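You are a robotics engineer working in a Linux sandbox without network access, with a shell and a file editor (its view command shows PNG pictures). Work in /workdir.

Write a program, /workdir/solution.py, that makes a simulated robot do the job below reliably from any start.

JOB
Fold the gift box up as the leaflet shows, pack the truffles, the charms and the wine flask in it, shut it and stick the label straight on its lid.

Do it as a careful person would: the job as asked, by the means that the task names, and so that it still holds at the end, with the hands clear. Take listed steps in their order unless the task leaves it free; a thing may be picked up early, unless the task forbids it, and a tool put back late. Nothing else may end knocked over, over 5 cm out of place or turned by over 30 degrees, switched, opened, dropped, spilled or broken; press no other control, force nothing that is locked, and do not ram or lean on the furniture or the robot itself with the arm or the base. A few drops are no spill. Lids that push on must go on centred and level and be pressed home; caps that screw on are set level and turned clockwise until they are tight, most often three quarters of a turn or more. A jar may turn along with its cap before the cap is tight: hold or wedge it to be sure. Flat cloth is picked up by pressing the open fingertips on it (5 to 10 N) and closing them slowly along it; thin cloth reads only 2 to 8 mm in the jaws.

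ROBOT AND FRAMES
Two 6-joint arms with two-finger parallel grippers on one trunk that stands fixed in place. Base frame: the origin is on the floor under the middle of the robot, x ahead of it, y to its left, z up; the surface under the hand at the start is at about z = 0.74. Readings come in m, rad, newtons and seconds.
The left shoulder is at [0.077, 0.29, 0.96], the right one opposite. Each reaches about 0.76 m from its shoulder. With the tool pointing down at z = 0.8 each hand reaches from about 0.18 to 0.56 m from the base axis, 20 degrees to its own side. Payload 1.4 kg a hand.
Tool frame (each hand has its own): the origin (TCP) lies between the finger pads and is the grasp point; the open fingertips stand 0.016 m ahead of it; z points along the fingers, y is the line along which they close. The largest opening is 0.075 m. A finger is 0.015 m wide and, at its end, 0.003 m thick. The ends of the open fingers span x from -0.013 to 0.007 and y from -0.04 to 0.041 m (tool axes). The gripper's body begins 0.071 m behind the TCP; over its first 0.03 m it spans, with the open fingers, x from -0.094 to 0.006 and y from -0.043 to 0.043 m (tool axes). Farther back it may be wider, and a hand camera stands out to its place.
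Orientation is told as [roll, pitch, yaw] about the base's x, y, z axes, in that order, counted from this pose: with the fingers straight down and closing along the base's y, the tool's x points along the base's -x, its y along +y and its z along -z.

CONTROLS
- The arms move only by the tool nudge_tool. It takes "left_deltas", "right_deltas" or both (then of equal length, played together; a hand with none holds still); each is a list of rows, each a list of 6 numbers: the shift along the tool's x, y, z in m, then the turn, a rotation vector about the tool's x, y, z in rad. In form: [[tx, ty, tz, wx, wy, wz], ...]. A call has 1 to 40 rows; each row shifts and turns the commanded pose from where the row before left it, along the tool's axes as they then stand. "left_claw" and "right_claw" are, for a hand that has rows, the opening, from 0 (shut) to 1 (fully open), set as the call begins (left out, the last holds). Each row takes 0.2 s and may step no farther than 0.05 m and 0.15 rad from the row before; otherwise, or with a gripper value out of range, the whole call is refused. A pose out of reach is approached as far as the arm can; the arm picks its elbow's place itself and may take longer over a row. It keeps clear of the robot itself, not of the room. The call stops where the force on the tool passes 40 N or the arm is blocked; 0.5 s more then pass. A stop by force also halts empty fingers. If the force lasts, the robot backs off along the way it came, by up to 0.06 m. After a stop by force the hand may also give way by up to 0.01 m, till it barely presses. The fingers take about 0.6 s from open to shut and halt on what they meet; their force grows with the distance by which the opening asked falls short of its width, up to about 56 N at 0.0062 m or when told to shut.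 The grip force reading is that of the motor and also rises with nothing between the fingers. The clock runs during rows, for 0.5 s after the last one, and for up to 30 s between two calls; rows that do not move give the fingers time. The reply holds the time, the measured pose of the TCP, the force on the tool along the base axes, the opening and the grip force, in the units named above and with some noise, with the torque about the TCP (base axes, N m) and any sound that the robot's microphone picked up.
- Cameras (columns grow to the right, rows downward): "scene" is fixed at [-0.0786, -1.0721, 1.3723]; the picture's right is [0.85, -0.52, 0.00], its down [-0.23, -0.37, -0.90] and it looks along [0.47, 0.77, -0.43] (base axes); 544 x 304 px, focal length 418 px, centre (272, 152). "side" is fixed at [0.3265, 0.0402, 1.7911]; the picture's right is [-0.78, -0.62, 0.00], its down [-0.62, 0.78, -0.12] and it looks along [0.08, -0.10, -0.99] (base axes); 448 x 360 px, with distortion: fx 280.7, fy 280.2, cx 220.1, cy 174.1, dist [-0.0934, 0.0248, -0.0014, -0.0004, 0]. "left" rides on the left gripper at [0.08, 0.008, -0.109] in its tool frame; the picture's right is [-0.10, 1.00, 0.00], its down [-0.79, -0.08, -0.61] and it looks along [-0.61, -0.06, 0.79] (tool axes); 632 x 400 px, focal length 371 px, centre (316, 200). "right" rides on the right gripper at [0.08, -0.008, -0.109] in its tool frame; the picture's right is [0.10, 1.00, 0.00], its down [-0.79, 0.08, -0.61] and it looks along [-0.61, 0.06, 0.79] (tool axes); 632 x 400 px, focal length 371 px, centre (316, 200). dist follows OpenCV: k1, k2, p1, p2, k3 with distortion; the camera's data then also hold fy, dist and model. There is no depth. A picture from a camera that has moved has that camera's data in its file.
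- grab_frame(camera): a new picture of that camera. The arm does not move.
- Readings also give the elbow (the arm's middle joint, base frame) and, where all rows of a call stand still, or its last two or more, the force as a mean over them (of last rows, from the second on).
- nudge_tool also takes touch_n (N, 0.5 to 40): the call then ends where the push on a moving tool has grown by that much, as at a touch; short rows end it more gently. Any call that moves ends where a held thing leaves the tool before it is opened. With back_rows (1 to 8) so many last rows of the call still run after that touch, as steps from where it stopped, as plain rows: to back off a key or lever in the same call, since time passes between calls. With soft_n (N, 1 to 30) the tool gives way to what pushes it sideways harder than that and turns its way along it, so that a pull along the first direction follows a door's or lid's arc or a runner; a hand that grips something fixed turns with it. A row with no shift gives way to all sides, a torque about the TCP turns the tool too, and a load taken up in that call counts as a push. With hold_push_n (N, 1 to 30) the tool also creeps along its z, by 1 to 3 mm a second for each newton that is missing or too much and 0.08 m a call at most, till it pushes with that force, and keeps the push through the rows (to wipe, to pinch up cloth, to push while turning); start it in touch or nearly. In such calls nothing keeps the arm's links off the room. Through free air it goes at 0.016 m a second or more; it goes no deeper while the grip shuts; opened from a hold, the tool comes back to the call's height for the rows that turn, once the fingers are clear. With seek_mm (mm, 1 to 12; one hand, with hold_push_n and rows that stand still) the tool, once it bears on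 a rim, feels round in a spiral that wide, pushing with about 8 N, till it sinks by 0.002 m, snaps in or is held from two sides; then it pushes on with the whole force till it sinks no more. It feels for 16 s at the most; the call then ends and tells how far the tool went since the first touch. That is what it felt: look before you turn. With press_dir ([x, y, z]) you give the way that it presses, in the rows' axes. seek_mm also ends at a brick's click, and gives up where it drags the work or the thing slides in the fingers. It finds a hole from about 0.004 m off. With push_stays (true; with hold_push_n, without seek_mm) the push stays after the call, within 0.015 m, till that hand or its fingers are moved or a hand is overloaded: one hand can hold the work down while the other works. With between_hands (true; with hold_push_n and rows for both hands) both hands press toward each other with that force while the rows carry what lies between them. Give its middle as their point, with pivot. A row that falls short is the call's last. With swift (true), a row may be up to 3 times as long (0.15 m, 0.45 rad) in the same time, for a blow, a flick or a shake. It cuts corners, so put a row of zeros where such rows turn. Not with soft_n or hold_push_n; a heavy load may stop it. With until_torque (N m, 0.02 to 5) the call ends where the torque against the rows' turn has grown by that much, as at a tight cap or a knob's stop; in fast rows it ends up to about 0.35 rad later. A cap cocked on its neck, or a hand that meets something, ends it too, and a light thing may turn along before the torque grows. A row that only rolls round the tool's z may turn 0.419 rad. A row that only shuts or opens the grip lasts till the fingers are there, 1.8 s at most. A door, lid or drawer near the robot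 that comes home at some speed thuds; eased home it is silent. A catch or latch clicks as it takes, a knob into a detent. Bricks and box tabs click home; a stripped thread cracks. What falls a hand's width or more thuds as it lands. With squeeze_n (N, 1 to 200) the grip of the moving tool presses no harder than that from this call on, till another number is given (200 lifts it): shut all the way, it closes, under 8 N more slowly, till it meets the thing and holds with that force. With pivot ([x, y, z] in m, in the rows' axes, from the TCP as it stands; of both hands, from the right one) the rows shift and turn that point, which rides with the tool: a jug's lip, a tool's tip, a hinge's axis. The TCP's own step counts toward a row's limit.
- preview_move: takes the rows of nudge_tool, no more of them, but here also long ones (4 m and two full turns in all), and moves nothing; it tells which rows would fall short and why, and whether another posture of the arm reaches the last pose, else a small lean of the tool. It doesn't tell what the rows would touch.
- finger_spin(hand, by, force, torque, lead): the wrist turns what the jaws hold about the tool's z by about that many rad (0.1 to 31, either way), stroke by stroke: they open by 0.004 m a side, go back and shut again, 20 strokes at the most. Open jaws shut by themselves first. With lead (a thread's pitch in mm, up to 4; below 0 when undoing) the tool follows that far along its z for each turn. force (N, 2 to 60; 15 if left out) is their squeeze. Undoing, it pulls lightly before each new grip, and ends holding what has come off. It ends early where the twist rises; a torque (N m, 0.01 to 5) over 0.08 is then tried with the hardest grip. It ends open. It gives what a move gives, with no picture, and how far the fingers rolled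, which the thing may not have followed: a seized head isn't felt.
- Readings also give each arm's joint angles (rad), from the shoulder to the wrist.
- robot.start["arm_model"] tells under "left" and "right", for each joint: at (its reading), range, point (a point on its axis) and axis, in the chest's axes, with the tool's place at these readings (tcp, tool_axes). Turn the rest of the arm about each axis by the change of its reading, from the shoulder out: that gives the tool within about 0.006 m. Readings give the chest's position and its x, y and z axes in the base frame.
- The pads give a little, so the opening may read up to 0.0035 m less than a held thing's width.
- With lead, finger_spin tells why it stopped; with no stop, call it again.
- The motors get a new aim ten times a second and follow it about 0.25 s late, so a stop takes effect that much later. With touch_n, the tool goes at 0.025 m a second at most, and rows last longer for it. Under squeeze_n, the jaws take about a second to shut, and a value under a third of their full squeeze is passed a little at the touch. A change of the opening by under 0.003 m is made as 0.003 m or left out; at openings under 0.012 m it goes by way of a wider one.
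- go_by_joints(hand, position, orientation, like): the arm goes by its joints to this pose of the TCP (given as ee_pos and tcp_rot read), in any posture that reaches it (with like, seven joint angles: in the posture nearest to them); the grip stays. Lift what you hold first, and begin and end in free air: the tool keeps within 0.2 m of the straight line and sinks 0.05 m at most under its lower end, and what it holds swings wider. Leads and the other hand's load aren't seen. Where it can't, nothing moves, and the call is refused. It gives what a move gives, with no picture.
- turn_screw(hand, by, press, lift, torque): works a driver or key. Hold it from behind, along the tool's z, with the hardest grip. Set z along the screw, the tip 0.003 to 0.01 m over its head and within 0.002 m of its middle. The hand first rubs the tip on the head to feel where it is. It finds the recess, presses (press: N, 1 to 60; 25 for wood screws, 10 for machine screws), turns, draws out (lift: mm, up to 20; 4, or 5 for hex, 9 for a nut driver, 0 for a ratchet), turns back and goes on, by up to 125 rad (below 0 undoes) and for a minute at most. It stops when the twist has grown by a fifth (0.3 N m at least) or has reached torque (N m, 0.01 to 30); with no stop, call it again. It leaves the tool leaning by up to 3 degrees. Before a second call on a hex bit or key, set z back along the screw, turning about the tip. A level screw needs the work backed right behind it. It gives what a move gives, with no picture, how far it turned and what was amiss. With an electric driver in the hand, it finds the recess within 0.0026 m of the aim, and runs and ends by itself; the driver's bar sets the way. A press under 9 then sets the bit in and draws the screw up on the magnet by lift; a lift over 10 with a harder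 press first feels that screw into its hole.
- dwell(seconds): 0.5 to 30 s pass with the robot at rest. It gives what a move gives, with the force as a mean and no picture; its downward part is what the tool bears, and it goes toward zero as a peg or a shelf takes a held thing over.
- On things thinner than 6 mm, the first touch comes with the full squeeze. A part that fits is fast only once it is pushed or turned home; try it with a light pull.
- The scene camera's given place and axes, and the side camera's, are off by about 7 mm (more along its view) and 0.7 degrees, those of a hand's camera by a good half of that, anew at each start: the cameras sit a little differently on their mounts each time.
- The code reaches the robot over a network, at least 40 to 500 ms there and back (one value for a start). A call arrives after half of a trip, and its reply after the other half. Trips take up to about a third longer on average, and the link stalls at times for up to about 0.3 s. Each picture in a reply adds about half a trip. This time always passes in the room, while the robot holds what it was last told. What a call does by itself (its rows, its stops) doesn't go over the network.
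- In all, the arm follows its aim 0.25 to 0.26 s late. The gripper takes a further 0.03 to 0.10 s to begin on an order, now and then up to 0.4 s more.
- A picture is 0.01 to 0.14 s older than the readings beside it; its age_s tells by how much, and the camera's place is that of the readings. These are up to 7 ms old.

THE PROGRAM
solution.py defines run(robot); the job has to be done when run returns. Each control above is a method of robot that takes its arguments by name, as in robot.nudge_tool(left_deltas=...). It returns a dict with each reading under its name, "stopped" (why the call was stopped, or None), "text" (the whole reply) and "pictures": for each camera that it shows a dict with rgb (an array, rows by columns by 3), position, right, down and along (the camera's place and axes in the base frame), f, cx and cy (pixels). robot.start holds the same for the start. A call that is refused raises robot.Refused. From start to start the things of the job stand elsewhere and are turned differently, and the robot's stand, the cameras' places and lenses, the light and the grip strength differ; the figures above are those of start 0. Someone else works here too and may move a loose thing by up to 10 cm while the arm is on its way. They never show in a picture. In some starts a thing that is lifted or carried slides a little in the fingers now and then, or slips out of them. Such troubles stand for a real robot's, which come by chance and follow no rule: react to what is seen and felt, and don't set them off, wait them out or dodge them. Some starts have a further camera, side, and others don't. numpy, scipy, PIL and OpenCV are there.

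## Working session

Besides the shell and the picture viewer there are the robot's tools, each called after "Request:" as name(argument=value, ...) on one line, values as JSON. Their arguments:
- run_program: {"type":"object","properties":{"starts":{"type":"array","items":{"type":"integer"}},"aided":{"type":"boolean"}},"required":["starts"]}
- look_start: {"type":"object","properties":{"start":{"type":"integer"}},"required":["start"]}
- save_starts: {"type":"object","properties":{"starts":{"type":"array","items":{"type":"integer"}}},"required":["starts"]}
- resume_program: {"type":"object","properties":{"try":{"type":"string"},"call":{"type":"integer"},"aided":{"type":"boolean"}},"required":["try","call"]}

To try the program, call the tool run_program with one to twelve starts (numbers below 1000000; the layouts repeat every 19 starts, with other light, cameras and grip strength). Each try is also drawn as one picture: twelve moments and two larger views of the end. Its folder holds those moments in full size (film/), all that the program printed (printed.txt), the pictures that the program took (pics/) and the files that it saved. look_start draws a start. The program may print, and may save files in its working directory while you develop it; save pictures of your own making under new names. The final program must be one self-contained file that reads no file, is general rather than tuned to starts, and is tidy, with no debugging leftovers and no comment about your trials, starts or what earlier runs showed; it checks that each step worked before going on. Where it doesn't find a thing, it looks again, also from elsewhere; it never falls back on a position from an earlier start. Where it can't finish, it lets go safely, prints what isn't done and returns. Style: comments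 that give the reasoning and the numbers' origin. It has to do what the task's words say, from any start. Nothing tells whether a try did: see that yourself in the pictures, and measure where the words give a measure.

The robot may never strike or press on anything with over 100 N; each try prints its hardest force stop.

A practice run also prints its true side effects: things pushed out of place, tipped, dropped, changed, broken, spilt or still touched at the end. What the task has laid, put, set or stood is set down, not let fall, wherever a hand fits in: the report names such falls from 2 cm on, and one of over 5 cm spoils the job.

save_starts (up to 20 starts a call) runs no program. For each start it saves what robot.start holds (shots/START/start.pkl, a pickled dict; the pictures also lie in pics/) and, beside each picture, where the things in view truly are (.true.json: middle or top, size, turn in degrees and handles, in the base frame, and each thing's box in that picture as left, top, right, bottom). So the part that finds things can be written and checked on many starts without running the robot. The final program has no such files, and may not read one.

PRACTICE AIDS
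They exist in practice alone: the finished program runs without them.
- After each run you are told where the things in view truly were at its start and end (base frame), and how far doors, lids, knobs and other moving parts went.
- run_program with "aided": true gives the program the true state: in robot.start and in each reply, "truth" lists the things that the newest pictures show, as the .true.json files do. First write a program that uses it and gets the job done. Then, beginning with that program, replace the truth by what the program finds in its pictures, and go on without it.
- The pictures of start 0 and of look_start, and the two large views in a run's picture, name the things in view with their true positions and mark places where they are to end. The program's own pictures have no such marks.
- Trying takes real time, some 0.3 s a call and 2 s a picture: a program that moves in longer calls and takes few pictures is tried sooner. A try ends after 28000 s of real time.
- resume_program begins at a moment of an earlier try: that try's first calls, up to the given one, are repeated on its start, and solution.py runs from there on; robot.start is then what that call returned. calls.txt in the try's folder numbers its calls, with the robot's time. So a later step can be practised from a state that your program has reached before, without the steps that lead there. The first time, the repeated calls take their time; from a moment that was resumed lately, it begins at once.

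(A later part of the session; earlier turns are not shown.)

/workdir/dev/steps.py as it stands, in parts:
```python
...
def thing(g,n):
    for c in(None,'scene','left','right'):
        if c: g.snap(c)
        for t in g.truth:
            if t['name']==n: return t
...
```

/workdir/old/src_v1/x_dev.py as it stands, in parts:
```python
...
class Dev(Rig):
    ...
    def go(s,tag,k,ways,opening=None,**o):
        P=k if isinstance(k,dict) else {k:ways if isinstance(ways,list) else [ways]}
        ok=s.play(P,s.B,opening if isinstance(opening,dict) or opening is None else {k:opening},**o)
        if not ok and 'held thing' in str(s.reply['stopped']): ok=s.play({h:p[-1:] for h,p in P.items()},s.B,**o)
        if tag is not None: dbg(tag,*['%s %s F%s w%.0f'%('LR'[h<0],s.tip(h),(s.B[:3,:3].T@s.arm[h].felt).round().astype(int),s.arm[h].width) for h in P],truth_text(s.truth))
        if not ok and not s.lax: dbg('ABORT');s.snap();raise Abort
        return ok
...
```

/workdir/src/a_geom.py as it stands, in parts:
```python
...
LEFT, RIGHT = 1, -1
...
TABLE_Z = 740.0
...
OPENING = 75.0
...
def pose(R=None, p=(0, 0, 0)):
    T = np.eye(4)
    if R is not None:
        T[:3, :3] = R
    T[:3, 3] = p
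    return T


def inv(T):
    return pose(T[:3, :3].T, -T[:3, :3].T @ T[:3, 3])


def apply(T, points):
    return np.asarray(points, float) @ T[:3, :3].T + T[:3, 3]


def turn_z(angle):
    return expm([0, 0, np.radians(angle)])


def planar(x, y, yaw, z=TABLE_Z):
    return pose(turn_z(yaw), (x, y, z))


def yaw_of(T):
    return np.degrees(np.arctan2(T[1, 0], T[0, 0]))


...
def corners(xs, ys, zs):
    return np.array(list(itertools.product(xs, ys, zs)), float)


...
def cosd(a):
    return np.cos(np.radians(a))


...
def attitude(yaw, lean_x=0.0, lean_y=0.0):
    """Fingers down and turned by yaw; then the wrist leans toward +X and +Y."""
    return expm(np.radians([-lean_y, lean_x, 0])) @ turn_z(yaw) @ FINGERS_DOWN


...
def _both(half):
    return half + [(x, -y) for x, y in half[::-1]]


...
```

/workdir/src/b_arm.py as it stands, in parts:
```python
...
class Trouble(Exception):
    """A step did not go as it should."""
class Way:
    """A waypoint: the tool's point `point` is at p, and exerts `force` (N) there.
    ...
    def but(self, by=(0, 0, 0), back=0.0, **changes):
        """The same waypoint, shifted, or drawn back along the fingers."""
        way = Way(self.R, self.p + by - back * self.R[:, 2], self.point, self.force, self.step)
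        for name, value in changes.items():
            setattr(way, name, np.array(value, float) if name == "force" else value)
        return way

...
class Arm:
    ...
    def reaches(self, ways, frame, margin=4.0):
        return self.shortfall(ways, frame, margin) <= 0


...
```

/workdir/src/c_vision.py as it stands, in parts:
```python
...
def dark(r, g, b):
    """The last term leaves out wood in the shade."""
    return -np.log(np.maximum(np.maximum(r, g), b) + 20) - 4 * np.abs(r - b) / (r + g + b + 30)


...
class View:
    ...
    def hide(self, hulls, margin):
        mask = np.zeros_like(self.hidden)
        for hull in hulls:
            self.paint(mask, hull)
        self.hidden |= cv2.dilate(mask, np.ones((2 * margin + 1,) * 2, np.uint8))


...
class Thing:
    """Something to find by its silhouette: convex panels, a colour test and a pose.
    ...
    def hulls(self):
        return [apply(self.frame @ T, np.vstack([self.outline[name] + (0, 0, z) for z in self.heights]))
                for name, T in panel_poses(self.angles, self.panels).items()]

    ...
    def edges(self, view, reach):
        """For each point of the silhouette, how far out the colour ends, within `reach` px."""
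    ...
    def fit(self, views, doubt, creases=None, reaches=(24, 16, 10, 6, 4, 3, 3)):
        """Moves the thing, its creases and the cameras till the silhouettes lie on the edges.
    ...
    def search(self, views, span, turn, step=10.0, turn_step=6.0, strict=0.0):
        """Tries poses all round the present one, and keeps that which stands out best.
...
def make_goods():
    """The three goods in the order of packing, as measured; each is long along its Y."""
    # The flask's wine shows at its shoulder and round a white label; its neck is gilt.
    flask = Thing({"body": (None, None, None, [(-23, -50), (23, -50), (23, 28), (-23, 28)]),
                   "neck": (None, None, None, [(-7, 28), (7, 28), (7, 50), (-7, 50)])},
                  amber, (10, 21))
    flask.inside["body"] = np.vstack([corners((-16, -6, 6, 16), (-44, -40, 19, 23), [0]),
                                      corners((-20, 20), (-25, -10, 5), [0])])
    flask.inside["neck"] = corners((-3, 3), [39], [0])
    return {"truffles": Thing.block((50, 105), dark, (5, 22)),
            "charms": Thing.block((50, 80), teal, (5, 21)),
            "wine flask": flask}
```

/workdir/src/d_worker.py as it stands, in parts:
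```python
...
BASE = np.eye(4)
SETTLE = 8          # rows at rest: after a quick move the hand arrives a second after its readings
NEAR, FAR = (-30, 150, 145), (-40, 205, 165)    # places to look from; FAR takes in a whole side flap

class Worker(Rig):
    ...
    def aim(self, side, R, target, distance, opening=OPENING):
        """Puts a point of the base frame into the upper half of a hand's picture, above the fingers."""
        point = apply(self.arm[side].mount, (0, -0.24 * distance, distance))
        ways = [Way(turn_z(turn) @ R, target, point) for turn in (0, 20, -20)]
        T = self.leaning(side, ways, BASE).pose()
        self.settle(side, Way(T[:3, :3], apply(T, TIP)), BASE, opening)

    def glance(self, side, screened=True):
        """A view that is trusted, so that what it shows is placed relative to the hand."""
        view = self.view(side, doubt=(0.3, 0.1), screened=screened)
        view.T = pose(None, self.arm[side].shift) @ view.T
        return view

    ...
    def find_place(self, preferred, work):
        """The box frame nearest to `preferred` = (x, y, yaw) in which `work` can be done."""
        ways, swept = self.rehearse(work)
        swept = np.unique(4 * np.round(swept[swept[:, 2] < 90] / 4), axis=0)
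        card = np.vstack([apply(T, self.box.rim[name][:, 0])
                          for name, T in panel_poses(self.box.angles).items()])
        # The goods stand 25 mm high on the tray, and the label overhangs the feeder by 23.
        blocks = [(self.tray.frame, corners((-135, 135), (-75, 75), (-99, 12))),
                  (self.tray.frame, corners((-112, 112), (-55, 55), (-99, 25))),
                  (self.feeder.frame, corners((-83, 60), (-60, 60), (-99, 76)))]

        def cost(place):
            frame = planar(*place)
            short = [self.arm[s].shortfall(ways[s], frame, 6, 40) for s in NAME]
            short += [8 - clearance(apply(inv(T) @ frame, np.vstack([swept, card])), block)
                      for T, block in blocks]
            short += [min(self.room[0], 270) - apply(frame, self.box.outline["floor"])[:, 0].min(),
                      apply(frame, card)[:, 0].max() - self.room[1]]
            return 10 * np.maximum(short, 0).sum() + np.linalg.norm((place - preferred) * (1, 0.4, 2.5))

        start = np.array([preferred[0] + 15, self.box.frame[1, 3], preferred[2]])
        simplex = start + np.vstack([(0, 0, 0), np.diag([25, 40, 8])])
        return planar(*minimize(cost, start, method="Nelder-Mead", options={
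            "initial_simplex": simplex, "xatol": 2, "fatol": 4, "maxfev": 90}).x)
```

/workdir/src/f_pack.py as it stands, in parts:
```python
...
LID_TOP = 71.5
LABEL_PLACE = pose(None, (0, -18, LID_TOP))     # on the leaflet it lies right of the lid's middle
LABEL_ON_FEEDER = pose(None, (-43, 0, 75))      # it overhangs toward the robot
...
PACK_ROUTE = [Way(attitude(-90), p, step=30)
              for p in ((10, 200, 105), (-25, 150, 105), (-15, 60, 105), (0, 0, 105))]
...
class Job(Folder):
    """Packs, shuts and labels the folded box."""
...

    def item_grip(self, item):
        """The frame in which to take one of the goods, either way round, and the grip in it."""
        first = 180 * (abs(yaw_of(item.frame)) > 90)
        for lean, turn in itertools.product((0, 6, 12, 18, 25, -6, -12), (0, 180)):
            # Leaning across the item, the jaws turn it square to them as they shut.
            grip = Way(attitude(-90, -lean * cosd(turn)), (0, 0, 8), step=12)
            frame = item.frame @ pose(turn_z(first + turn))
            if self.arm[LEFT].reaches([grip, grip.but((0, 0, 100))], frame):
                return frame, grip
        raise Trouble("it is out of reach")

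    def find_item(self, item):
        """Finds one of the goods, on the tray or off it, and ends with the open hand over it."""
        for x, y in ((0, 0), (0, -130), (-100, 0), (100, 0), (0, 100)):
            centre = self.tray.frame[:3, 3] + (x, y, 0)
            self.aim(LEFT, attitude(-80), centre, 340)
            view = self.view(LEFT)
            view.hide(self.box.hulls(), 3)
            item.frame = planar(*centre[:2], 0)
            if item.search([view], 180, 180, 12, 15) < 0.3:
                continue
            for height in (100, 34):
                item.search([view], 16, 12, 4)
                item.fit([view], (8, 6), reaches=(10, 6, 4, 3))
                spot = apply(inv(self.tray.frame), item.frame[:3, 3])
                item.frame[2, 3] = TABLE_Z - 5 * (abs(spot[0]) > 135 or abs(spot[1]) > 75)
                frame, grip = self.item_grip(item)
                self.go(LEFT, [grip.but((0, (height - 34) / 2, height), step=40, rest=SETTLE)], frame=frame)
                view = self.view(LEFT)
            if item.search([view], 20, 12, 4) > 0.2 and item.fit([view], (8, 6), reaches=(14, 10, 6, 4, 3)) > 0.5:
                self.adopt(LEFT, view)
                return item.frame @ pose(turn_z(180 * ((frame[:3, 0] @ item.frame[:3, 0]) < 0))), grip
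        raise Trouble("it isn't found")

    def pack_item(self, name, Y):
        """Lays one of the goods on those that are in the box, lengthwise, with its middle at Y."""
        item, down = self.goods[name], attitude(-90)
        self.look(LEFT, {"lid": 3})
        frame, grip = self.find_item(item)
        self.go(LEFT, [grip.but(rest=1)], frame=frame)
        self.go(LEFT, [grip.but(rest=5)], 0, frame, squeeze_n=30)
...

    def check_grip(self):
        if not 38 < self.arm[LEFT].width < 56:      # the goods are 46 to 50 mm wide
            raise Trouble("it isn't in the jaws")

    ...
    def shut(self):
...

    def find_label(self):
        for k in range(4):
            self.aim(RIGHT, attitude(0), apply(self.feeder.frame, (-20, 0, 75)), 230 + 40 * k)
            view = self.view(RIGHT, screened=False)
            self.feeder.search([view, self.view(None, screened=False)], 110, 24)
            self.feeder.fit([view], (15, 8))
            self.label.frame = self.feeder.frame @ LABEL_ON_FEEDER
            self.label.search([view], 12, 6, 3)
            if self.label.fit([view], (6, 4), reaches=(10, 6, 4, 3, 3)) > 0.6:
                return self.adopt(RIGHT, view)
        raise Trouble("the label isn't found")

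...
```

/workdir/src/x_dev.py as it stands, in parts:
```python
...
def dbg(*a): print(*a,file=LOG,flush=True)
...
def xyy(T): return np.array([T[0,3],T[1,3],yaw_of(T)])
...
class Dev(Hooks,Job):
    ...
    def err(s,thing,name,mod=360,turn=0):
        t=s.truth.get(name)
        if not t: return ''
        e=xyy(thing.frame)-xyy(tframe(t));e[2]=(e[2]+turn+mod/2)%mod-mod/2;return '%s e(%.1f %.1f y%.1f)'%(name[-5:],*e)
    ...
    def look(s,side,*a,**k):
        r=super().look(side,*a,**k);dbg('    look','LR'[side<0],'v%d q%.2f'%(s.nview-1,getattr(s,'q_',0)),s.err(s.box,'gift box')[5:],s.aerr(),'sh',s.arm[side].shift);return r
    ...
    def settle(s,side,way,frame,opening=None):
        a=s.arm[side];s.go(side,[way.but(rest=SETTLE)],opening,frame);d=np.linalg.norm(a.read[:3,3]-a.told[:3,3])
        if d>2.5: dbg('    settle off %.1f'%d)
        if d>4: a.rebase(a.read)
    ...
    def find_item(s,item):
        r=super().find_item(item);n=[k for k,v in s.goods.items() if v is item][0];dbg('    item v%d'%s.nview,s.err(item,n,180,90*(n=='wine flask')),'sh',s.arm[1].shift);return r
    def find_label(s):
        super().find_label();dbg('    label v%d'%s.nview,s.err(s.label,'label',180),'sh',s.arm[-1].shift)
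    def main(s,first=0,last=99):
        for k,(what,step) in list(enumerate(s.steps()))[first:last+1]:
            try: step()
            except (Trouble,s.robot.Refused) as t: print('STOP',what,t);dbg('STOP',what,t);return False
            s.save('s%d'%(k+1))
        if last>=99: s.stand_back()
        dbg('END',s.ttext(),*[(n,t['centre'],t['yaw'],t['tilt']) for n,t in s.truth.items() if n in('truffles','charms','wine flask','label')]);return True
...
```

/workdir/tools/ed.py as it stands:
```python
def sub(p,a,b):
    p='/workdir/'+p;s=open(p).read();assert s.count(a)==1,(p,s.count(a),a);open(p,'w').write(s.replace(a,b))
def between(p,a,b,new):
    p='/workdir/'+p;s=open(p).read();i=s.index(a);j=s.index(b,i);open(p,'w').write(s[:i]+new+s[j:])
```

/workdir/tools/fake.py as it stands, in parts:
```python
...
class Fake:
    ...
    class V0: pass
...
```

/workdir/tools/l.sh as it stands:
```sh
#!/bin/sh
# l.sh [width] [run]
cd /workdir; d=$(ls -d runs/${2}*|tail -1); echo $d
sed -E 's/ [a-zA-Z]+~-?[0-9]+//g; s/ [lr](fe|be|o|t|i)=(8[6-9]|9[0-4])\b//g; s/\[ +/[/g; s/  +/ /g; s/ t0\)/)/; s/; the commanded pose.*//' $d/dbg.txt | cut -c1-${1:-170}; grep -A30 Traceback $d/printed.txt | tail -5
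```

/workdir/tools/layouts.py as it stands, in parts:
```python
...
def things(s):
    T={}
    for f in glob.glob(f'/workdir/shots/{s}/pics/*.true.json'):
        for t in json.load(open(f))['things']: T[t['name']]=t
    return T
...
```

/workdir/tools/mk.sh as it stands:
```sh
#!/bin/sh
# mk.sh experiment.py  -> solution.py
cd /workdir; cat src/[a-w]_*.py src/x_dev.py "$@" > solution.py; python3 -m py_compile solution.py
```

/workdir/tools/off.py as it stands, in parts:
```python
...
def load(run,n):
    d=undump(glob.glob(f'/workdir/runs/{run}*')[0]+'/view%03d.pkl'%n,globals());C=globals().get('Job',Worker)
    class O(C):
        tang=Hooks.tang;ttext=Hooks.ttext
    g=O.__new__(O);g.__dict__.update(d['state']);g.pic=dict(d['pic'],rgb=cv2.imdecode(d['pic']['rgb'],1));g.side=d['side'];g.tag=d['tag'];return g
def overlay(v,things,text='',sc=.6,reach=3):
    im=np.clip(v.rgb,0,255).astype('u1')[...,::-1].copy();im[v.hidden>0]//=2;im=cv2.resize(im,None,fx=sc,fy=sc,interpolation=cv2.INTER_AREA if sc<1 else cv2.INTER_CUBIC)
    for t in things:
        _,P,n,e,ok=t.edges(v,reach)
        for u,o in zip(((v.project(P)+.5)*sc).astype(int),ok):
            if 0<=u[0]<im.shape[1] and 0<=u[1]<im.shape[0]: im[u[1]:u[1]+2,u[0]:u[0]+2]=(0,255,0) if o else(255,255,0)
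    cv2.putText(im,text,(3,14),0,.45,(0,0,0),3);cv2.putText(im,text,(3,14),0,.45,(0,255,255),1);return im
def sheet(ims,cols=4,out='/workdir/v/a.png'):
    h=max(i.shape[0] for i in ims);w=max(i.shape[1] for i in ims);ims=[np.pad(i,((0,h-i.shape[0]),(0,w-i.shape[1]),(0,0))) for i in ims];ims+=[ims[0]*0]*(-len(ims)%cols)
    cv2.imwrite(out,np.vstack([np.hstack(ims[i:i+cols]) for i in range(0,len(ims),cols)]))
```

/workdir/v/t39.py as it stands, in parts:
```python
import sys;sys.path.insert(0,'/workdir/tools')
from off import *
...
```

```bash
cd /workdir; cat > /tmp/e1.py <<'E'
from ed import *
f='src/c_vision.py'
sub(f,'''    """The last term leaves out wood in the shade."""
    return -np.log(np.maximum(np.maximum(r, g), b) + 20) - 4 * np.abs(r - b) / (r + g + b + 30)
''','''    return -np.log(np.maximum(np.maximum(r, g), b) + 20)
''')
between(f,'    flask = Thing({','    return {"truffles"','''    flask = Thing({"body": (None, None, None, _both([(-23, 39), (23, 39)])),
                   "neck": (None, None, None, [(-7, 39), (7, 39), (7, 61), (-7, 61)])}, amber, (10, 21))
    flask.inside["body"] = np.vstack([corners((-16, -6, 6, 16), (-33, -29, 30, 34), [0]),
                                      corners((-20, 20), (-15, 0, 15), [0])])
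    flask.inside["neck"] = corners((-3, 3), [50], [0])
''')
f='src/f_pack.py'
between(f,'    def item_grip(self, item):','    def check_grip(self):','''    def item_grip(self, item):
        """The frame in which to take one of the goods, either way round, and the grip in it."""
        first = 180 * (abs(yaw_of(item.frame)) > 90)
        for turn, lean in itertools.product((0, 180), (0, 6, 12, 18, 25, -6, -12)):
            # Leaning across the item, the jaws turn it square to them as they shut.
            grip = Way(attitude(-90, -lean * cosd(turn)), (0, 0, 7.5), step=10)
            frame = item.frame @ pose(turn_z(first + turn))
            if self.arm[LEFT].reaches([grip, grip.but((0, 0, 100))], frame):
                return frame, grip
        raise Trouble("it is out of reach")

    def spot_item(self, item, span, turn):
        """Whether the left camera shows one of the goods within `span` of its frame."""
        view = self.glance(LEFT)
        view.hide(self.box.hulls() + [corners((0, 200), (-900, 900), (TABLE_Z, 850))], 5)
        stands_out = item.search([view], span, turn, 6, 10, 0.7)
        item.fit([view], (8, 6), reaches=(8, 6, 4, 3))
        # Each has some 70 points round its outline.
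        return stands_out > 0.25 and item.edges(view, 3)[4].sum() > 35

    def find_item(self, item):
        """Finds one of the goods, on the tray or off it, and ends with the open hand over it."""
        tray, yaw = self.tray.frame[:3, 3], (yaw_of(self.tray.frame) + 90) % 180 - 90
        between = (tray + self.box.frame[:3, 3]) / 2
        for centre, turn in ((tray, yaw - 90), (between, -90), (tray, -10), (tray + (110, 0, 0), -10)):
            self.aim(LEFT, attitude(turn), centre, 350, 0)
            item.frame = planar(*centre[:2], 0)
            if not self.spot_item(item, 222, 180):
                continue
            # The second look comes as late as it can, in case someone has moved the thing.
            for height in (95, 50):
                X, Y, _ = apply(inv(self.tray.frame), item.frame[:3, 3])
                item.frame[2, 3] = TABLE_Z - 4.5 * (abs(X) > 135 or abs(Y) > 75)
                frame, grip = self.item_grip(item)
                self.settle(LEFT, grip.but((0, 0.35 * height, height), step=40), frame, OPENING)
                if not self.spot_item(item, 18, 10):
                    break
            else:
                return self.item_grip(item)
        raise Trouble("it isn't found")

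    def lies_in_box(self, item):
        self.settle(LEFT, Way(attitude(-90), (-8, 25, 110)), self.box.frame, OPENING)
        item.frame = self.box.frame @ pose(None, (0, 0, self.stack - 5))
        return item.search([self.glance(LEFT)], 48, 180, 6, 10) > 0.3

    def pack_item(self, name, Y):
        """Lays one of the goods on those that are in the box, lengthwise, with its middle at Y."""
        item, down = self.goods[name], attitude(-90)
        self.look(LEFT, {"lid": 3})
        frame, grip = self.find_item(item)
        self.go(LEFT, [grip.but((0, 0, 28), step=20), grip.but(rest=1)], frame=frame)
        self.go(LEFT, [grip.but(rest=5)], 0, frame, squeeze_n=30)
        laid, carried = Way(down, (0, Y, self.stack + 2), step=4), False
        try:
            self.check_grip()
            self.go(LEFT, [grip.but((0, 0, 12), step=6), grip.but((0, 0, 95), step=25)], frame=frame)
            self.check_grip()
            self.go(LEFT, PACK_ROUTE[:2])
            self.check_grip()
            carried = True
            self.go(LEFT, [PACK_ROUTE[2], Way(down, (-5, Y, 100), rest=3)])
            self.check_grip()
            self.go(LEFT, [laid.but((0, 0, 10), step=20), laid.but(force=(0, 0, -3), rest=1)])
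            self.check_grip()
            lost = None
        except Trouble as trouble:
            lost = trouble
        here = self.arm[LEFT].way.but(force=(0, 0, 0))
        self.go(LEFT, [here.but(rest=3)], 58 if carried else OPENING, BASE, squeeze_n=200)
        self.go(LEFT, [here.but((0, 0, max(0, TABLE_Z + 100 - here.p[2])), step=20)], frame=BASE)
        inside = not lost or carried and self.lies_in_box(item)
        self.go(LEFT, PACK_ROUTE[2:0:-1] if carried else [PACK_ROUTE[0]])
        if not inside:
            raise lost
        self.stack += item.heights[1] - 4

''')
sub(f,'''    def find_label(self):''','''    def find_label(self):''')
sub('src/x_dev.py',"""r=super().find_item(item);n=[k for k,v in s.goods.items() if v is item][0];dbg('    item v%d'%s.nview,s.err(item,n,180,90*(n=='wine flask')),'sh',s.arm[1].shift);return r""","""r=super().find_item(item);n=[k for k,v in s.goods.items() if v is item][0];dbg('    item v%d'%s.nview,s.err(item,n,180,90*(n=='wine flask')));return r""")
E
PYTHONPATH=tools python3 /tmp/e1.py; cat > dev/j3.py <<'E'

def run(robot):
    g=self=robot.g=Dev(robot,'095_start7/s5',207);g.watch=('close_lid','peel_label','lay_label');g.goods=make_goods()
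    def chk(s,item,f=Job.lies_in_box): r=f(s,item);dbg('inbox',r);return r
    g.main(5)
E
tools/mk.sh dev/j3.py
```

```text
(no output)
```

Request:
resume_program(try="095_start7", call=207, aided=true)

```text
start 7: the program ran to its end; ended at 899 s after 186 calls; force stops 0; side effects: none; picture: runs/096_start7/film.png
truly, at the start (base frame, m): gift box middle [0.383, 0.024, 0.741], turned -70.0 degrees; truffles middle [0.388, 0.352, 0.753], turned 74.0 degrees; gift box inside top [0.387, 0.026, 0.743], turned -70.0 degrees; charms middle [0.47, 0.328, 0.753], turned 74.0 degrees; wine flask middle [0.307, 0.376, 0.755], turned 164.0 degrees; label middle [0.395, -0.358, 0.815], turned -105.0 degrees; gift box left inner wall middle [0.313, 0.218, 0.741], turned to 0.0 degrees (shut 90.0, open 0.0); gift box left wall top middle [0.326, 0.182, 0.741], turned to 0.0 degrees (shut 90.0, open 0.0); gift box left outer wall middle [0.339, 0.146, 0.741], turned to -0.0 degrees (shut 90.0, open 0.0); gift box front wall middle [0.297, -0.007, 0.741], turned to 0.0 degrees (shut 90.0, open 0.0); gift box right front ear middle [0.338, -0.115, 0.741], turned to -0.0 degrees (shut 90.0, open 0.0); gift box left back ear middle [0.429, 0.164, 0.741], turned to 0.0 degrees (shut 90.0, open 0.0); gift box left front ear middle [0.259, 0.101, 0.741], turned to -0.0 degrees (shut 90.0, open 0.0); gift tray middle [0.388, 0.352, 0.746], turned 74.0 degrees; gift box right outer wall middle [0.428, -0.097, 0.741], turned to -0.0 degrees (shut 90.0, open 0.0); gift box left lid wing middle [0.517, 0.189, 0.741], turned to 0.0 degrees (shut 90.0, open 0.0)
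truly, at the end (base frame, m): gift box middle [0.338, 0.009, 0.741], turned -80.0 degrees; truffles middle [0.339, 0.008, 0.751], turned 99.0 degrees; gift box inside top [0.342, 0.01, 0.743], turned -80.0 degrees; charms middle [0.341, 0.0, 0.768], turned 100.0 degrees; label middle [0.347, -0.007, 0.812], turned -81.0 degrees; gift tray middle [0.388, 0.352, 0.746], turned 74.0 degrees; label feeder middle [0.437, -0.369, 0.777], turned -105.0 degrees; gift box left wall top middle [0.322, 0.098, 0.813], turned to 84.0 degrees (shut 90.0, open 0.0); gift box left outer wall middle [0.322, 0.102, 0.777], turned to 89.6 degrees (shut 90.0, open 0.0); gift box left back ear middle [0.353, 0.103, 0.775], turned to 89.5 degrees (shut 90.0, open 0.0); gift box left inner wall middle [0.323, 0.095, 0.778], turned to 95.4 degrees (shut 90.0, open 0.0); gift box left lid wing middle [0.325, 0.091, 0.784], turned to 89.2 degrees (shut 90.0, open 0.0); gift box right wall top middle [0.353, -0.079, 0.812], turned to 91.6 degrees (shut 90.0, open 0.0); gift box left front ear middle [0.291, 0.093, 0.776], turned to 89.5 degrees (shut 90.0, open 0.0); gift box right outer wall middle [0.354, -0.083, 0.777], turned to 89.6 degrees (shut 90.0, open 0.0); gift box right inner wall middle [0.352, -0.076, 0.777], turned to 87.8 degrees (shut 90.0, open 0.0)
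truly, parts that move: gift box left inner wall turns from 90 (shut) to 0 (open) degrees: 0 at the start, 0 to 110.7 on the way, 95.4 at the end; gift box left wall top turns from 90 (shut) to 0 (open) degrees: 0 at the start, 0 to 91.9 on the way, 84 at the end; gift box left outer wall turns from 90 (shut) to 0 (open) degrees: -0 at the start, -0 to 90.3 on the way, 89.6 at the end; gift box front wall turns from 90 (shut) to 0 (open) degrees: 0 at the start, 0 to 91.1 on the way, 89.4 at the end; gift box right front ear turns from 90 (shut) to 0 (open) degrees: -0 at the start, -7.5 to 145.2 on the way, 89.5 at the end; gift box left back ear turns from 90 (shut) to 0 (open) degrees: 0 at the start, 0 to 89.9 on the way, 89.5 at the end; gift box left front ear turns from 90 (shut) to 0 (open) degrees: -0 at the start, -0 to 89.9 on the way, 89.5 at the end; gift box right outer wall turns from 90 (shut) to 0 (open) degrees: -0 at the start, -0 to 90.3 on the way, 89.6 at the end
```

```bash
cd /workdir; tools/l.sh 150
```

```text
runs/096_start7
469 c207 carry L | B=89 F=89 box(360 6 y26)
 look L v54 q1.00 e(-3.6 -1.6 y-0.6) li-4 lt+5 sh [-2.9 4.0 -2.2]
 settle off 2.5
 settle off 3.0
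510 c212 pack_item truffles TROUBLE it isn't found | box(361 5 y27)
 look L v62 q1.00 e(-3.6 -1.4 y-0.7) li-4 lt+5 sh [-2.6 4.5 -1.4]
 settle off 3.0
 settle off 3.4
 item v66 ffles e(-4.8 12.8 y-0.5)
548 c227 pack_item truffles | B=89 F=89 lt=85 box(361 5 y27)
 look L v67 q1.00 e(-3.6 -1.2 y-0.7) li-4 lt+5 sh [-3.0 4.8 -1.7]
 settle off 3.7
 settle off 2.6
589 c245 pack_item charms TROUBLE it isn't found | box(361 5 y27)
 look L v77 q1.00 e(-3.6 -1.1 y-0.6) li-4 lt+5 sh [-2.8 4.6 -1.4]
 settle off 3.1
 settle off 2.6
 item v81 harms e(-6.2 11.5 y-0.7)
627 c264 pack_item charms | B=89 F=89 lt=85 box(361 5 y27)
 look L v82 q1.00 e(-3.7 -1.4 y-0.7) li-4 lt+5 sh [-2.7 4.6 -1.7]
 item v86 flask e(-4.4 16.3 y-2.4)
669 c282 pack_item wine flask | B=89 F=89 lt=85 box(361 5 y27)
SAVED s6 call 300 t=669
 look L v87 q1.00 e(-3.6 -1.0 y-0.6) li-4 lt+5 sh [-3.1 4.5 -1.5]
696 c307 carry L | B=89 F=89 li=96 lt=85 box(346 10 y11)
 look R v89 q0.98 e(-3.2 1.5 y-0.5) li-6 lt+5 sh [-0.9 -0.4 0.0]
 look R v91 q0.97 e(-2.9 1.6 y-0.6) li-5 lt+5 rw-3 sh [0.8 -0.6 0.1]
724 c312 fold_wing R | box(344 9 y10)
 look L v93 q0.97 e(-2.8 -1.9 y-0.8) li-5 lt+6 L+4 rw-8 sh [-2.3 2.8 -0.5]
 look L v95 q0.95 e(-2.9 -2.4 y-0.7) li-5 lt+6 L+4 rw-8 sh [-1.2 3.7 2.4]
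765 c328 fold_wing L | box(344 9 y10)
 look L v97 q0.95 e(-2.8 -1.7 y0.2) li-5 lt+6 lw+7 rw-8 sh [-1.6 3.4 2.4]
783 c335 fold_tuck | box(344 9 y9)
 look L v99 q0.98 e(-2.1 -1.2 y0.3) li-5 lt+6 lw+7 rw-8 sh [-1.2 3.7 2.5]
 c351 L [57 25 220]>[57 25 221] F[4 -3 2] w55 | B=90 L=-11 T=49 li=95 lt=84 lw=84 rw=89 box(344 9 y9)
 c352 L [13 25 165]>[13 27 166] F[0 -2 5] w55 | B=91 L=9 T=117 li=95 lt=84 lw=84 rw=89 box(344 9 y9)
 c353 L [-42 25 70]>[-44 24 70] F[2 -1 3] w48 | B=91 F=90 L=71 T=122 li=95 lt=84 lw=89 box(343 10 y10)
 c354 L [-6 25 73]>[-4 27 75] F[-1 0 18] w62 | B=91 F=89 L=91 T=88 li=95 lt=84 lw=89 box(341 10 y10)
 c356 L [-5 25 145]>[-4 27 145] F[1 0 -2] w62 | F=89 L=91 T=88 b=90 li=95 lt=84 lw=89 box(341 10 y10)
 c357 L [-30 150 145]>[-31 151 145] F[1 -1 0] w75 | F=89 L=91 T=88 b=90 li=95 lt=84 lw=89 box(341 10 y10)
 look L v101 q1.00 e(-2.6 -1.8 y-0.3) li-5 lt+6 L-3 sh [-0.7 3.9 1.6]
815 c350 close_lid | box(341 10 y10)
SAVED s7 call 359 t=815
 look R v103 q1.00 e(-2.7 0.9 y-0.3) li-5 lt+6 sh [0.1 -0.2 0.7]
 label v106 label e(-5.4 -2.7 y0.3) sh [0.3 0.0 -2.6]
 c367 R [-62 -352 120]>[-61 -351 121] F[2 0 0] w36 | b=90 li=95 lt=84 lw=89 box(341 10 y10)
 c369 R [-34 -365 80]>[-36 -363 78] F[-1 1 2] w36 | b=90 li=95 lt=84 lw=89 box(341 10 y10)
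 c370 R [-33 -365 80]>[-32 -364 80] F[0 -1 2] w18 | b=90 li=95 lt=84 lw=89 box(341 10 y10)
 c371 R [-33 -365 80]>[-30 -366 83] F[2 0 1] w0 | b=90 li=95 lt=84 lw=89 box(341 10 y10)
 c372 R [6 -383 165]>[8 -383 166] F[-1 1 -1] w0 | b=90 li=95 lt=84 lw=89 box(341 10 y10)
850 c366 peel_label | box(341 10 y10)
 c374 R [0 -18 134]>[1 -16 135] F[-1 -1 0] w0 | B=91 F=89 L=91 T=88 lt=84 lw=89 rw=89 box(341 10 y10)
 c376 R [-23 -18 78]>[-20 -17 82] F[0 0 3] w0 | B=91 F=89 L=91 T=88 lt=84 lw=89 rw=89 box(338 9 y10)
 c377 R [-66 -18 112]>[-66 -17 112] F[1 -1 -2] w14 | F=89 L=91 T=88 li=95 lt=84 lw=89 rw=89 box(338 9 y10)
865 c373 lay_label | F=89 L=91 T=88 li=95 lt=84 lw=89 rw=89 box(338 9 y10)
891 c377 press_label | B=91 F=89 L=91 T=88 lt=84 lw=89 rw=89 box(338 9 y10)
SAVED s8 call 390 t=894
END b=90 li=95 lt=84 lw=89 box(338 9 y10) ('truffles', [0.339, 0.008, 0.751], 99.0, 0) ('charms', [0.341, 0.0, 0.768], 100.0, 0) ('wine flask', [0.338
```

View /workdir/runs/096_start7/film.png

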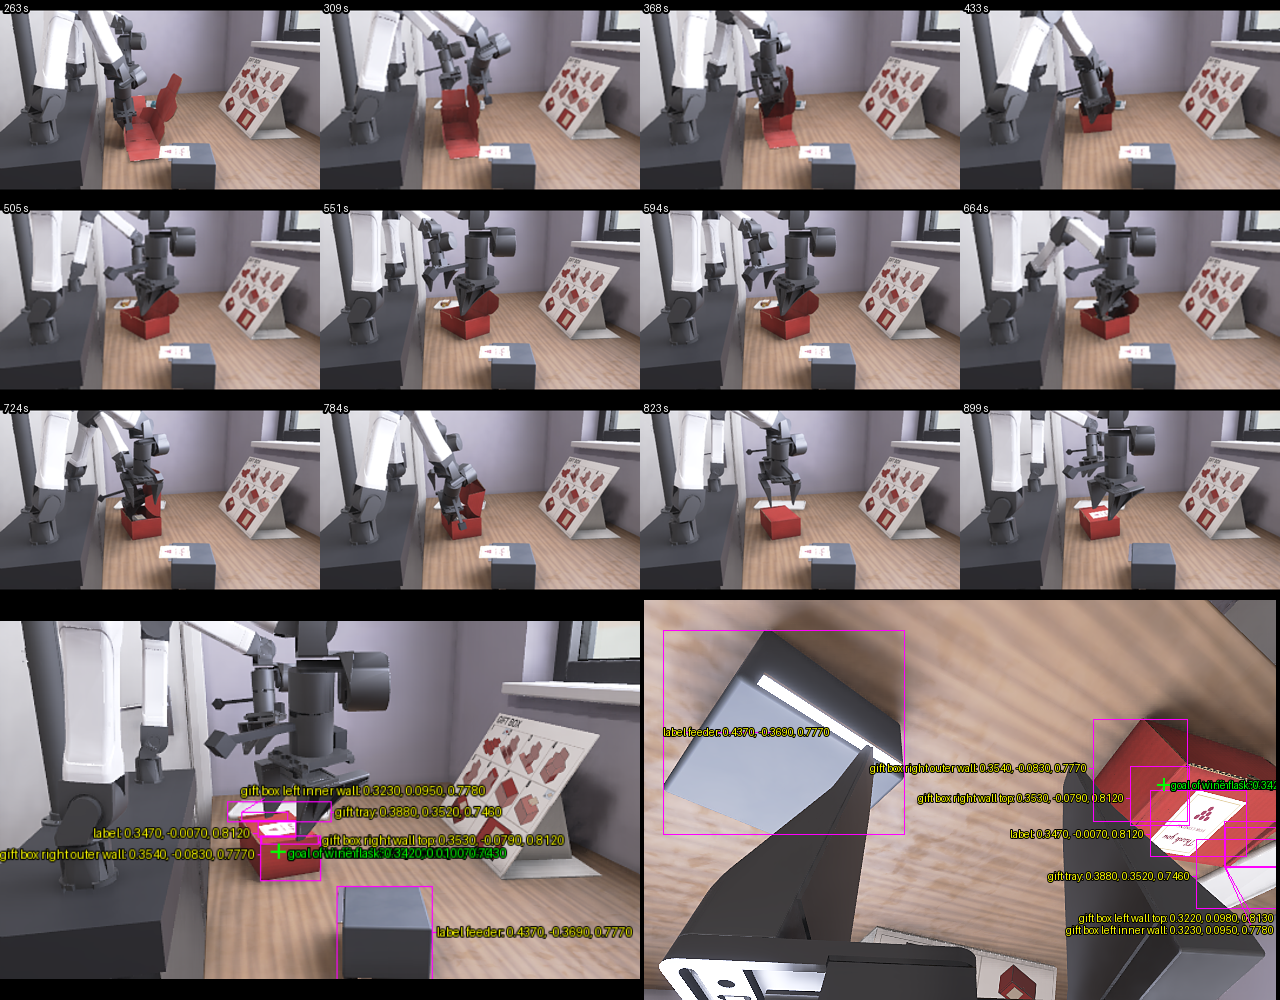

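```bash
cd /workdir; cat > v/t37.py <<'E'
import sys;sys.path.insert(0,'/workdir/tools')
from off import *
ims=[]
for n,k in [(n,'truffles') for n in(56,57,58,66)]+[(n,'charms') for n in(69,70,71,81)]+[(n,'wine flask') for n in(84,85,86)]:
    g=load('096',n);v=g.glance.__func__(type('X',(),dict(view=lambda s,side,**kw:g.view(g.side,g.pic,**kw),arm=g.arm))(),1);t=g.goods[k];first=n in(56,69,84)
    v.hide(g.box.hulls()+[corners((0,200),(-900,900),(740,850))],5);f0=xyy(t.frame)
    sc=t.search([v],*((222,180) if first else(18,10)),6,10,.7);t.fit([v],(8,6),reaches=(8,6,4,3))
    ims.append(overlay(v,[t],'%d %.2f n%d %s'%(n,sc,t.edges(v,3)[4].sum(),(xyy(t.frame)-f0).round()),.45)[:130])
sheet(ims,4)
E
python3 v/t37.py
```

```text
(no output)
```

View /workdir/v/a.png

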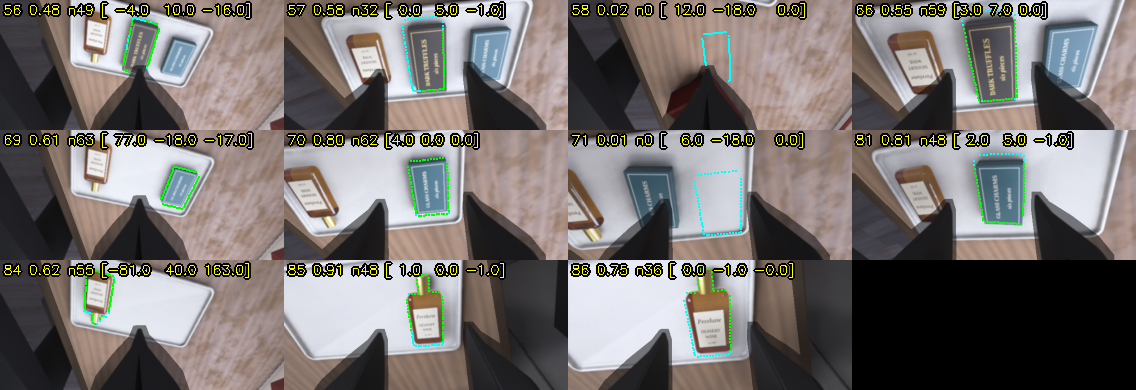

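```bash
cd /workdir; cat > /tmp/e1.py <<'E'
from ed import *
f='src/f_pack.py'
sub(f,'''        for centre, turn in ((tray, yaw - 90), (between, -90), (tray, -10), (tray + (110, 0, 0), -10)):
''','''        for centre, turn in ((tray, yaw - 90), (tray - (0, 40, 0), yaw - 80), (between, -90), (tray, -10),
                             (tray + (110, 0, 0), -10)):
''')
sub(f,'item.edges(view, 3)[4].sum() > 35','item.edges(view, 5)[4].sum() > 30')
sub(f,'LABEL_PLACE = pose(None, (0, -18, LID_TOP))','LABEL_PLACE = pose(None, (-3, -18, LID_TOP))')
f='src/d_worker.py'
sub(f,'doubt=(0.3, 0.1), screened','doubt=(2.0, 0.2), screened')
sub(f,'''        view.T = pose(None, self.arm[side].shift) @ view.T
''','''        view.T, view.pivot = pose(None, self.arm[side].shift) @ view.T, view.pivot + self.arm[side].shift
''')
sub(f,'''        swept = np.unique(4 * np.round(swept[swept[:, 2] < 90] / 4), axis=0)
''','''        outermost = swept[cv2.convexHull(swept[:, :2].astype(np.float32), returnPoints=False)[:, 0]]
        swept = np.unique(4 * np.round(swept[swept[:, 2] < 90] / 4), axis=0)
''')
sub(f,'''                      apply(frame, card)[:, 0].max() - self.room[1]]
''','''                      apply(frame, card)[:, 0].max() - self.room[1],
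                      apply(frame, outermost)[:, 1].max() - self.tray.frame[1, 3] - WALL_BEYOND_TRAY]
''')
sub(f,'''NEAR, FAR =''','''WALL_BEYOND_TRAY = 185      # the table ends 150 mm or more left of the tray's middle, short of a wall
NEAR, FAR =''')
E
PYTHONPATH=tools python3 /tmp/e1.py; cat tools/fake.py tools/fakeall.sh
```

```text
"""kinematic stand-in for the robot: python3 tools/fake.py layout... ; runs solution.py's run()"""
import sys,os,pickle,json,glob,gc
sys.path.insert(0,'/workdir/tools');import chk
D_='/tmp/fake'+os.environ.get('FD','');os.makedirs(D_,exist_ok=True);os.chdir(D_);exec(open('/workdir/solution.py').read())
HP=[chk.handpts(10*i+5)[::5] for i in range(8)]
XL=open('/workdir/solution.py').read().split('import pickle,sys')[0].count('\n')
class Fake:
    class Refused(Exception): pass
    def __init__(s,k):
        s.start=d=pickle.load(open(f'/workdir/shots/{k}/start.pkl','rb'));s._n=1;s.t=0;s.k=k
        s.T={t['name']:t for f in glob.glob(f'/workdir/shots/{k}/pics/*.true.json') for t in json.load(open(f))['things']};s.T.update({n:t for n,t in json.load(open('/workdir/v/layouts.json'))[str(k)].items() if n not in s.T});d['truth']=list(s.T.values())
        s.arm={h:Arm(h,d) for h in NAME};s.cmd={h:a.read for h,a in s.arm.items()};s.q={h:a.q for h,a in s.arm.items()};s.w={h:75. for h in NAME}
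        s.X={h:inv(a.read)@camera_pose(d['pictures'][a.name]) for h,a in s.arm.items()};s.box=Thing(PANELS,red_card,CARD,False);s.box.frame=tframe(s.T['gift box']);s.make();s.row=lambda:None;s.off={h:np.random.RandomState(k+50+h*20).randn(6)*.028 for h in NAME}
    def make(s):
        s.things=[];s.text='';s.g=None;s.bad={};s.places=[]
        def add(t,f,c): t.frame=f;s.things.append((t,c))
        add(Thing.block((270,150),grey,(0,12)),tframe(s.T['truffles']),(150,150,150))
        L=tframe(s.T['label'],815);add(Thing.block((120,118),grey,(0,75)),L@inv(LABEL_ON_FEEDER),(130,130,130));add(Thing.block((80,70),white,(0,.2)),L,(240,240,240))
        for (n,t),c in zip(make_goods().items(),((50,30,25),(30,140,150),(200,160,40))): add(t,tframe(s.T[n])@pose(turn_z(-90*(n=='wine flask'))),c)
    def audit(s):
        s.na=getattr(s,'na',0)+1
        if s.na%2: return
        g=s.g;C={h:chk.ctl(h,s.cmd[h]) for h in NAME};o=[]
        d=chk.ctld(C[1],C[-1])
        if d<0: o.append(('arms',d))
        for h in NAME:
            if s.miss[h]>1: o.append(('reach'+'LR'[h<0],-s.miss[h]))
            H=apply(s.cmd[h],hand_points(round(s.w[h])));d=min(clearance(H,b) for b in BODY)+(7 if g.__dict__.get('stage')=='lift_front' else -2)
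            if d<0: o.append(('shelf'+'LR'[h<0],d))
            E=s.arm[h].chain.forward(s.q[h]+s.off[h])[0];H=apply(E,HP[int(s.w[h]//10)]);H[:,2]+=max(0,740-H[:,2].min())
            for (t,_),n in zip(s.things[:2],('tray','feeder')):
                L=apply(inv(t.frame),H);d=99 if getattr(g,'stage','')=='x' else np.max(np.c_[np.abs(L[:,:2])-t.outline['body'].max(0)[:2],L[:,2]-t.heights[1]],axis=1).min()-2
                if d<0 and (n,getattr(g,'stage','')) not in(('tray','pack_item'),('feeder','peel_label')): o.append((n+'LR'[h<0],d))
        for n,d in o:
            k=(getattr(g,'stage',''),n)
            if d<s.bad.get(k,(0,))[0]:
                f=sys._getframe();ls=[]
                while f:
                    if f.f_code.co_filename=='<string>' and f.f_code.co_name not in('f','call','_send','play','both','go','attempt','main','run') and f.f_lineno<XL: ls.append('%s:%d'%(f.f_code.co_name[:8],f.f_lineno))
                    f=f.f_back
                s.bad[k]=(d,'/'.join(ls[:1+(ls[0][:4] in('look','touc','hold','carr','take','aim:','park','let_'))]))
    def reply(s):
        s._n+=1;r=dict(stopped=None,text=s.text,time_s=s.t,truth=s.start['truth'])
        for h,n in NAME.items():
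            T=s.arm[h].chain.forward(s.q[h])[0];r.update({n+'_tcp_rot':Rotation.from_matrix(T[:3,:3]@FINGERS_DOWN.T).as_euler('xyz'),n+'_ee_pos':T[:3,3]/1e3,n+'_joint angles':np.insert(s.q[h],2,0),n+'_width':s.w[h]/1e3,n+'_force':[0,0,8]})
        return r
    def nudge_tool(s,**k):
        H=[h for h in NAME if NAME[h]+'_deltas' in k];n=len(k[NAME[H[0]]+'_deltas']);assert 0<n<=40;json.dumps(k)
        for h in NAME:
            if NAME[h]+'_claw' in k: assert h in H;s.w[h]=75*k[NAME[h]+'_claw']
        s.text='heard: click' if k.get('squeeze_n')==18 else ''
        if k.get('squeeze_n')==30: s.w[1]=48
        s.miss={h:0 for h in NAME}
        for i in range(n):
            for h in H:
                r=np.array(k[NAME[h]+'_deltas'][i]);assert np.linalg.norm(r[:3])<=.05 and np.linalg.norm(r[3:])<=.15,r
                s.cmd[h]=s.cmd[h]@pose(expm(r[3:]),r[:3]*1e3);s.q[h],s.miss[h]=s.arm[h].chain.inverse(s.cmd[h],s.q[h])
            s.audit()
        s.t+=.2*n+.7;return s.reply()
    def dwell(s,seconds): s.t+=seconds;return s.reply()
    def preview_move(s,**k): return dict(text='ok')
    def grab_frame(s,camera):
        s._n+=1;p=dict(s.start['pictures'][camera]);T=camera_pose(p);hs=[]
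        if camera!='scene':
            h=1 if camera=='left' else -1;E=s.arm[h].chain.forward(s.q[h]+s.off[h])[0];T=E@s.X[h];hs=[apply(E,u) for u in hand_hulls(s.w[h])[:-2]]
            p.update(right=T[:3,0],down=T[:3,1],along=T[:3,2],position=T[:3,3]/1e3)
        v=View(p,T,(0,0,0),None);v.hide(hs,0);im=np.empty(v.rgb.shape,'u1');im[:]=(190,150,120);
        for t,c in s.things[:1]+s.things[3:]: im[t.cover(v)>0]=c
        if s.g.screens: s.box=copy.copy(s.g.box)
        im[s.box.cover(v)>0]=(225,90,85)
        for t,c in s.things[1:3]: im[t.cover(v)>0]=c
        im[v.hidden>0]=40;p['rgb']=im
        return dict(pictures={camera:p},text='',stopped=None)
if not os.environ.get('VIS'):
    class V0: pass
    def cal(g):
        r=g.robot;g.box.frame=r.box.frame
        for h,a in g.arm.items(): a.offsets=r.off[h].copy();a.rebase(a.told)
        g.park(1,-1)
    def surv(g): r=g.robot;g.tray.frame,g.feeder.frame=r.things[0][0].frame,r.things[1][0].frame;g.screens=g.feeder.hulls();x=np.vstack(g.box.hulls())[:,0];g.room=[min(x.min(),np.vstack(g.tray.hulls()+g.screens)[:,0].min()),max(x.max()+20,665)]
    tch=Worker.touch
    def touch(g,s,*a,**k): tch(g,s,*a,**k);g.arm[s].shift[:]=0
    Worker.touch=touch
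    def view(g,side,*a,**k):
        v=V0();v.hide=lambda *a:0;v.pivot=apply(g.arm[side or 1].true(),TIP);G[0]=g;return v
    G=[0];Worker.calibrate=cal;Worker.survey=surv;Hooks.view=view
    def srch(t,*a,**k):
        g=G[0];r=g.robot
        for (u,_),w in zip(r.things,[g.tray,g.feeder,g.label,*g.goods.values()]):
            if w is t and not(t is g.label and g.stage=='x'): t.frame=u.frame.copy()
        return 1
    Thing.search=srch;Thing.fit=lambda *a,**k:1;Thing.measure=lambda *a:0
    fp=Worker.find_place
    def fp2(g,*a): f=fp(g,*a);g.robot.places.append('%d,%d,%d'%tuple(xyy(f).round()));return f
    Worker.find_place=fp2
if __name__=='__main__':
    Hooks.keep=False
    for k in sys.argv[1:]: r=Fake(int(k));run(r);print(k,'t=%.0f'%r.t,*r.places,getattr(r.g,'lab',''),'\n    ',' '.join('%s%d@%s'%(a[1],*b) for a,b in r.bad.items() if b[0]<=-1),flush=True)
#!/bin/sh
cd /workdir; export OMP_NUM_THREADS=1 OPENBLAS_NUM_THREADS=1
(python3 tools/fake.py 0 1 2 3 4 5 6 7 8 > /tmp/f1.txt 2>&1 &  FD=2 python3 tools/fake.py 9 10 11 12 13 14 15 16 17 18 > /tmp/f2.txt 2>&1; wait); cat /tmp/f1.txt /tmp/f2.txt | cut -c1-260
```

```bash
cd /workdir; cat > /tmp/e1.py <<'E'
from ed import *
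f='tools/fake.py'
sub(f,"            for (t,_),n in zip(s.things[:2]","            d=[546,495,578,570,449,458,454,530,532,486,578,523,532,468,657,458,660,410,615][s.k]+25-H[:,1].max()\n            if d<0: o.append(('wall',d))\n            for (t,_),n in zip(s.things[:2]")
sub(f,"v=V0();","v=V0();v.T=np.eye(4);")
sub(f,"Thing.search=srch;","Thing.edges=lambda *a:[np.ones(60)]*5;Thing.search=srch;")
E
PYTHONPATH=tools python3 /tmp/e1.py; cat > dev/j1.py <<'E'

def run(robot):
    g=robot.g=Dev(robot);g.watch=();g.main()
E
tools/mk.sh dev/j1.py; cp solution.py /tmp/sol_fake.py; sed -i "s#open('/workdir/solution.py')#open(os.environ.get('SOL','/workdir/solution.py'))#g" tools/fake.py; python3 tools/fake.py 17 2>&1 | tail -4 | cut -c1-250; (SOL=/tmp/sol_fake.py nohup tools/fakeall.sh > /tmp/fa.txt 2>&1 &)
```

```text
17 t=689 314,-75,-1 331,-155,3 337,-51,-2 330,-7,-1 364,-23,27 373,-35,7 ([0.0, 0.0], 52, 0, 1) 
     reachL-3@close_li:1714
```

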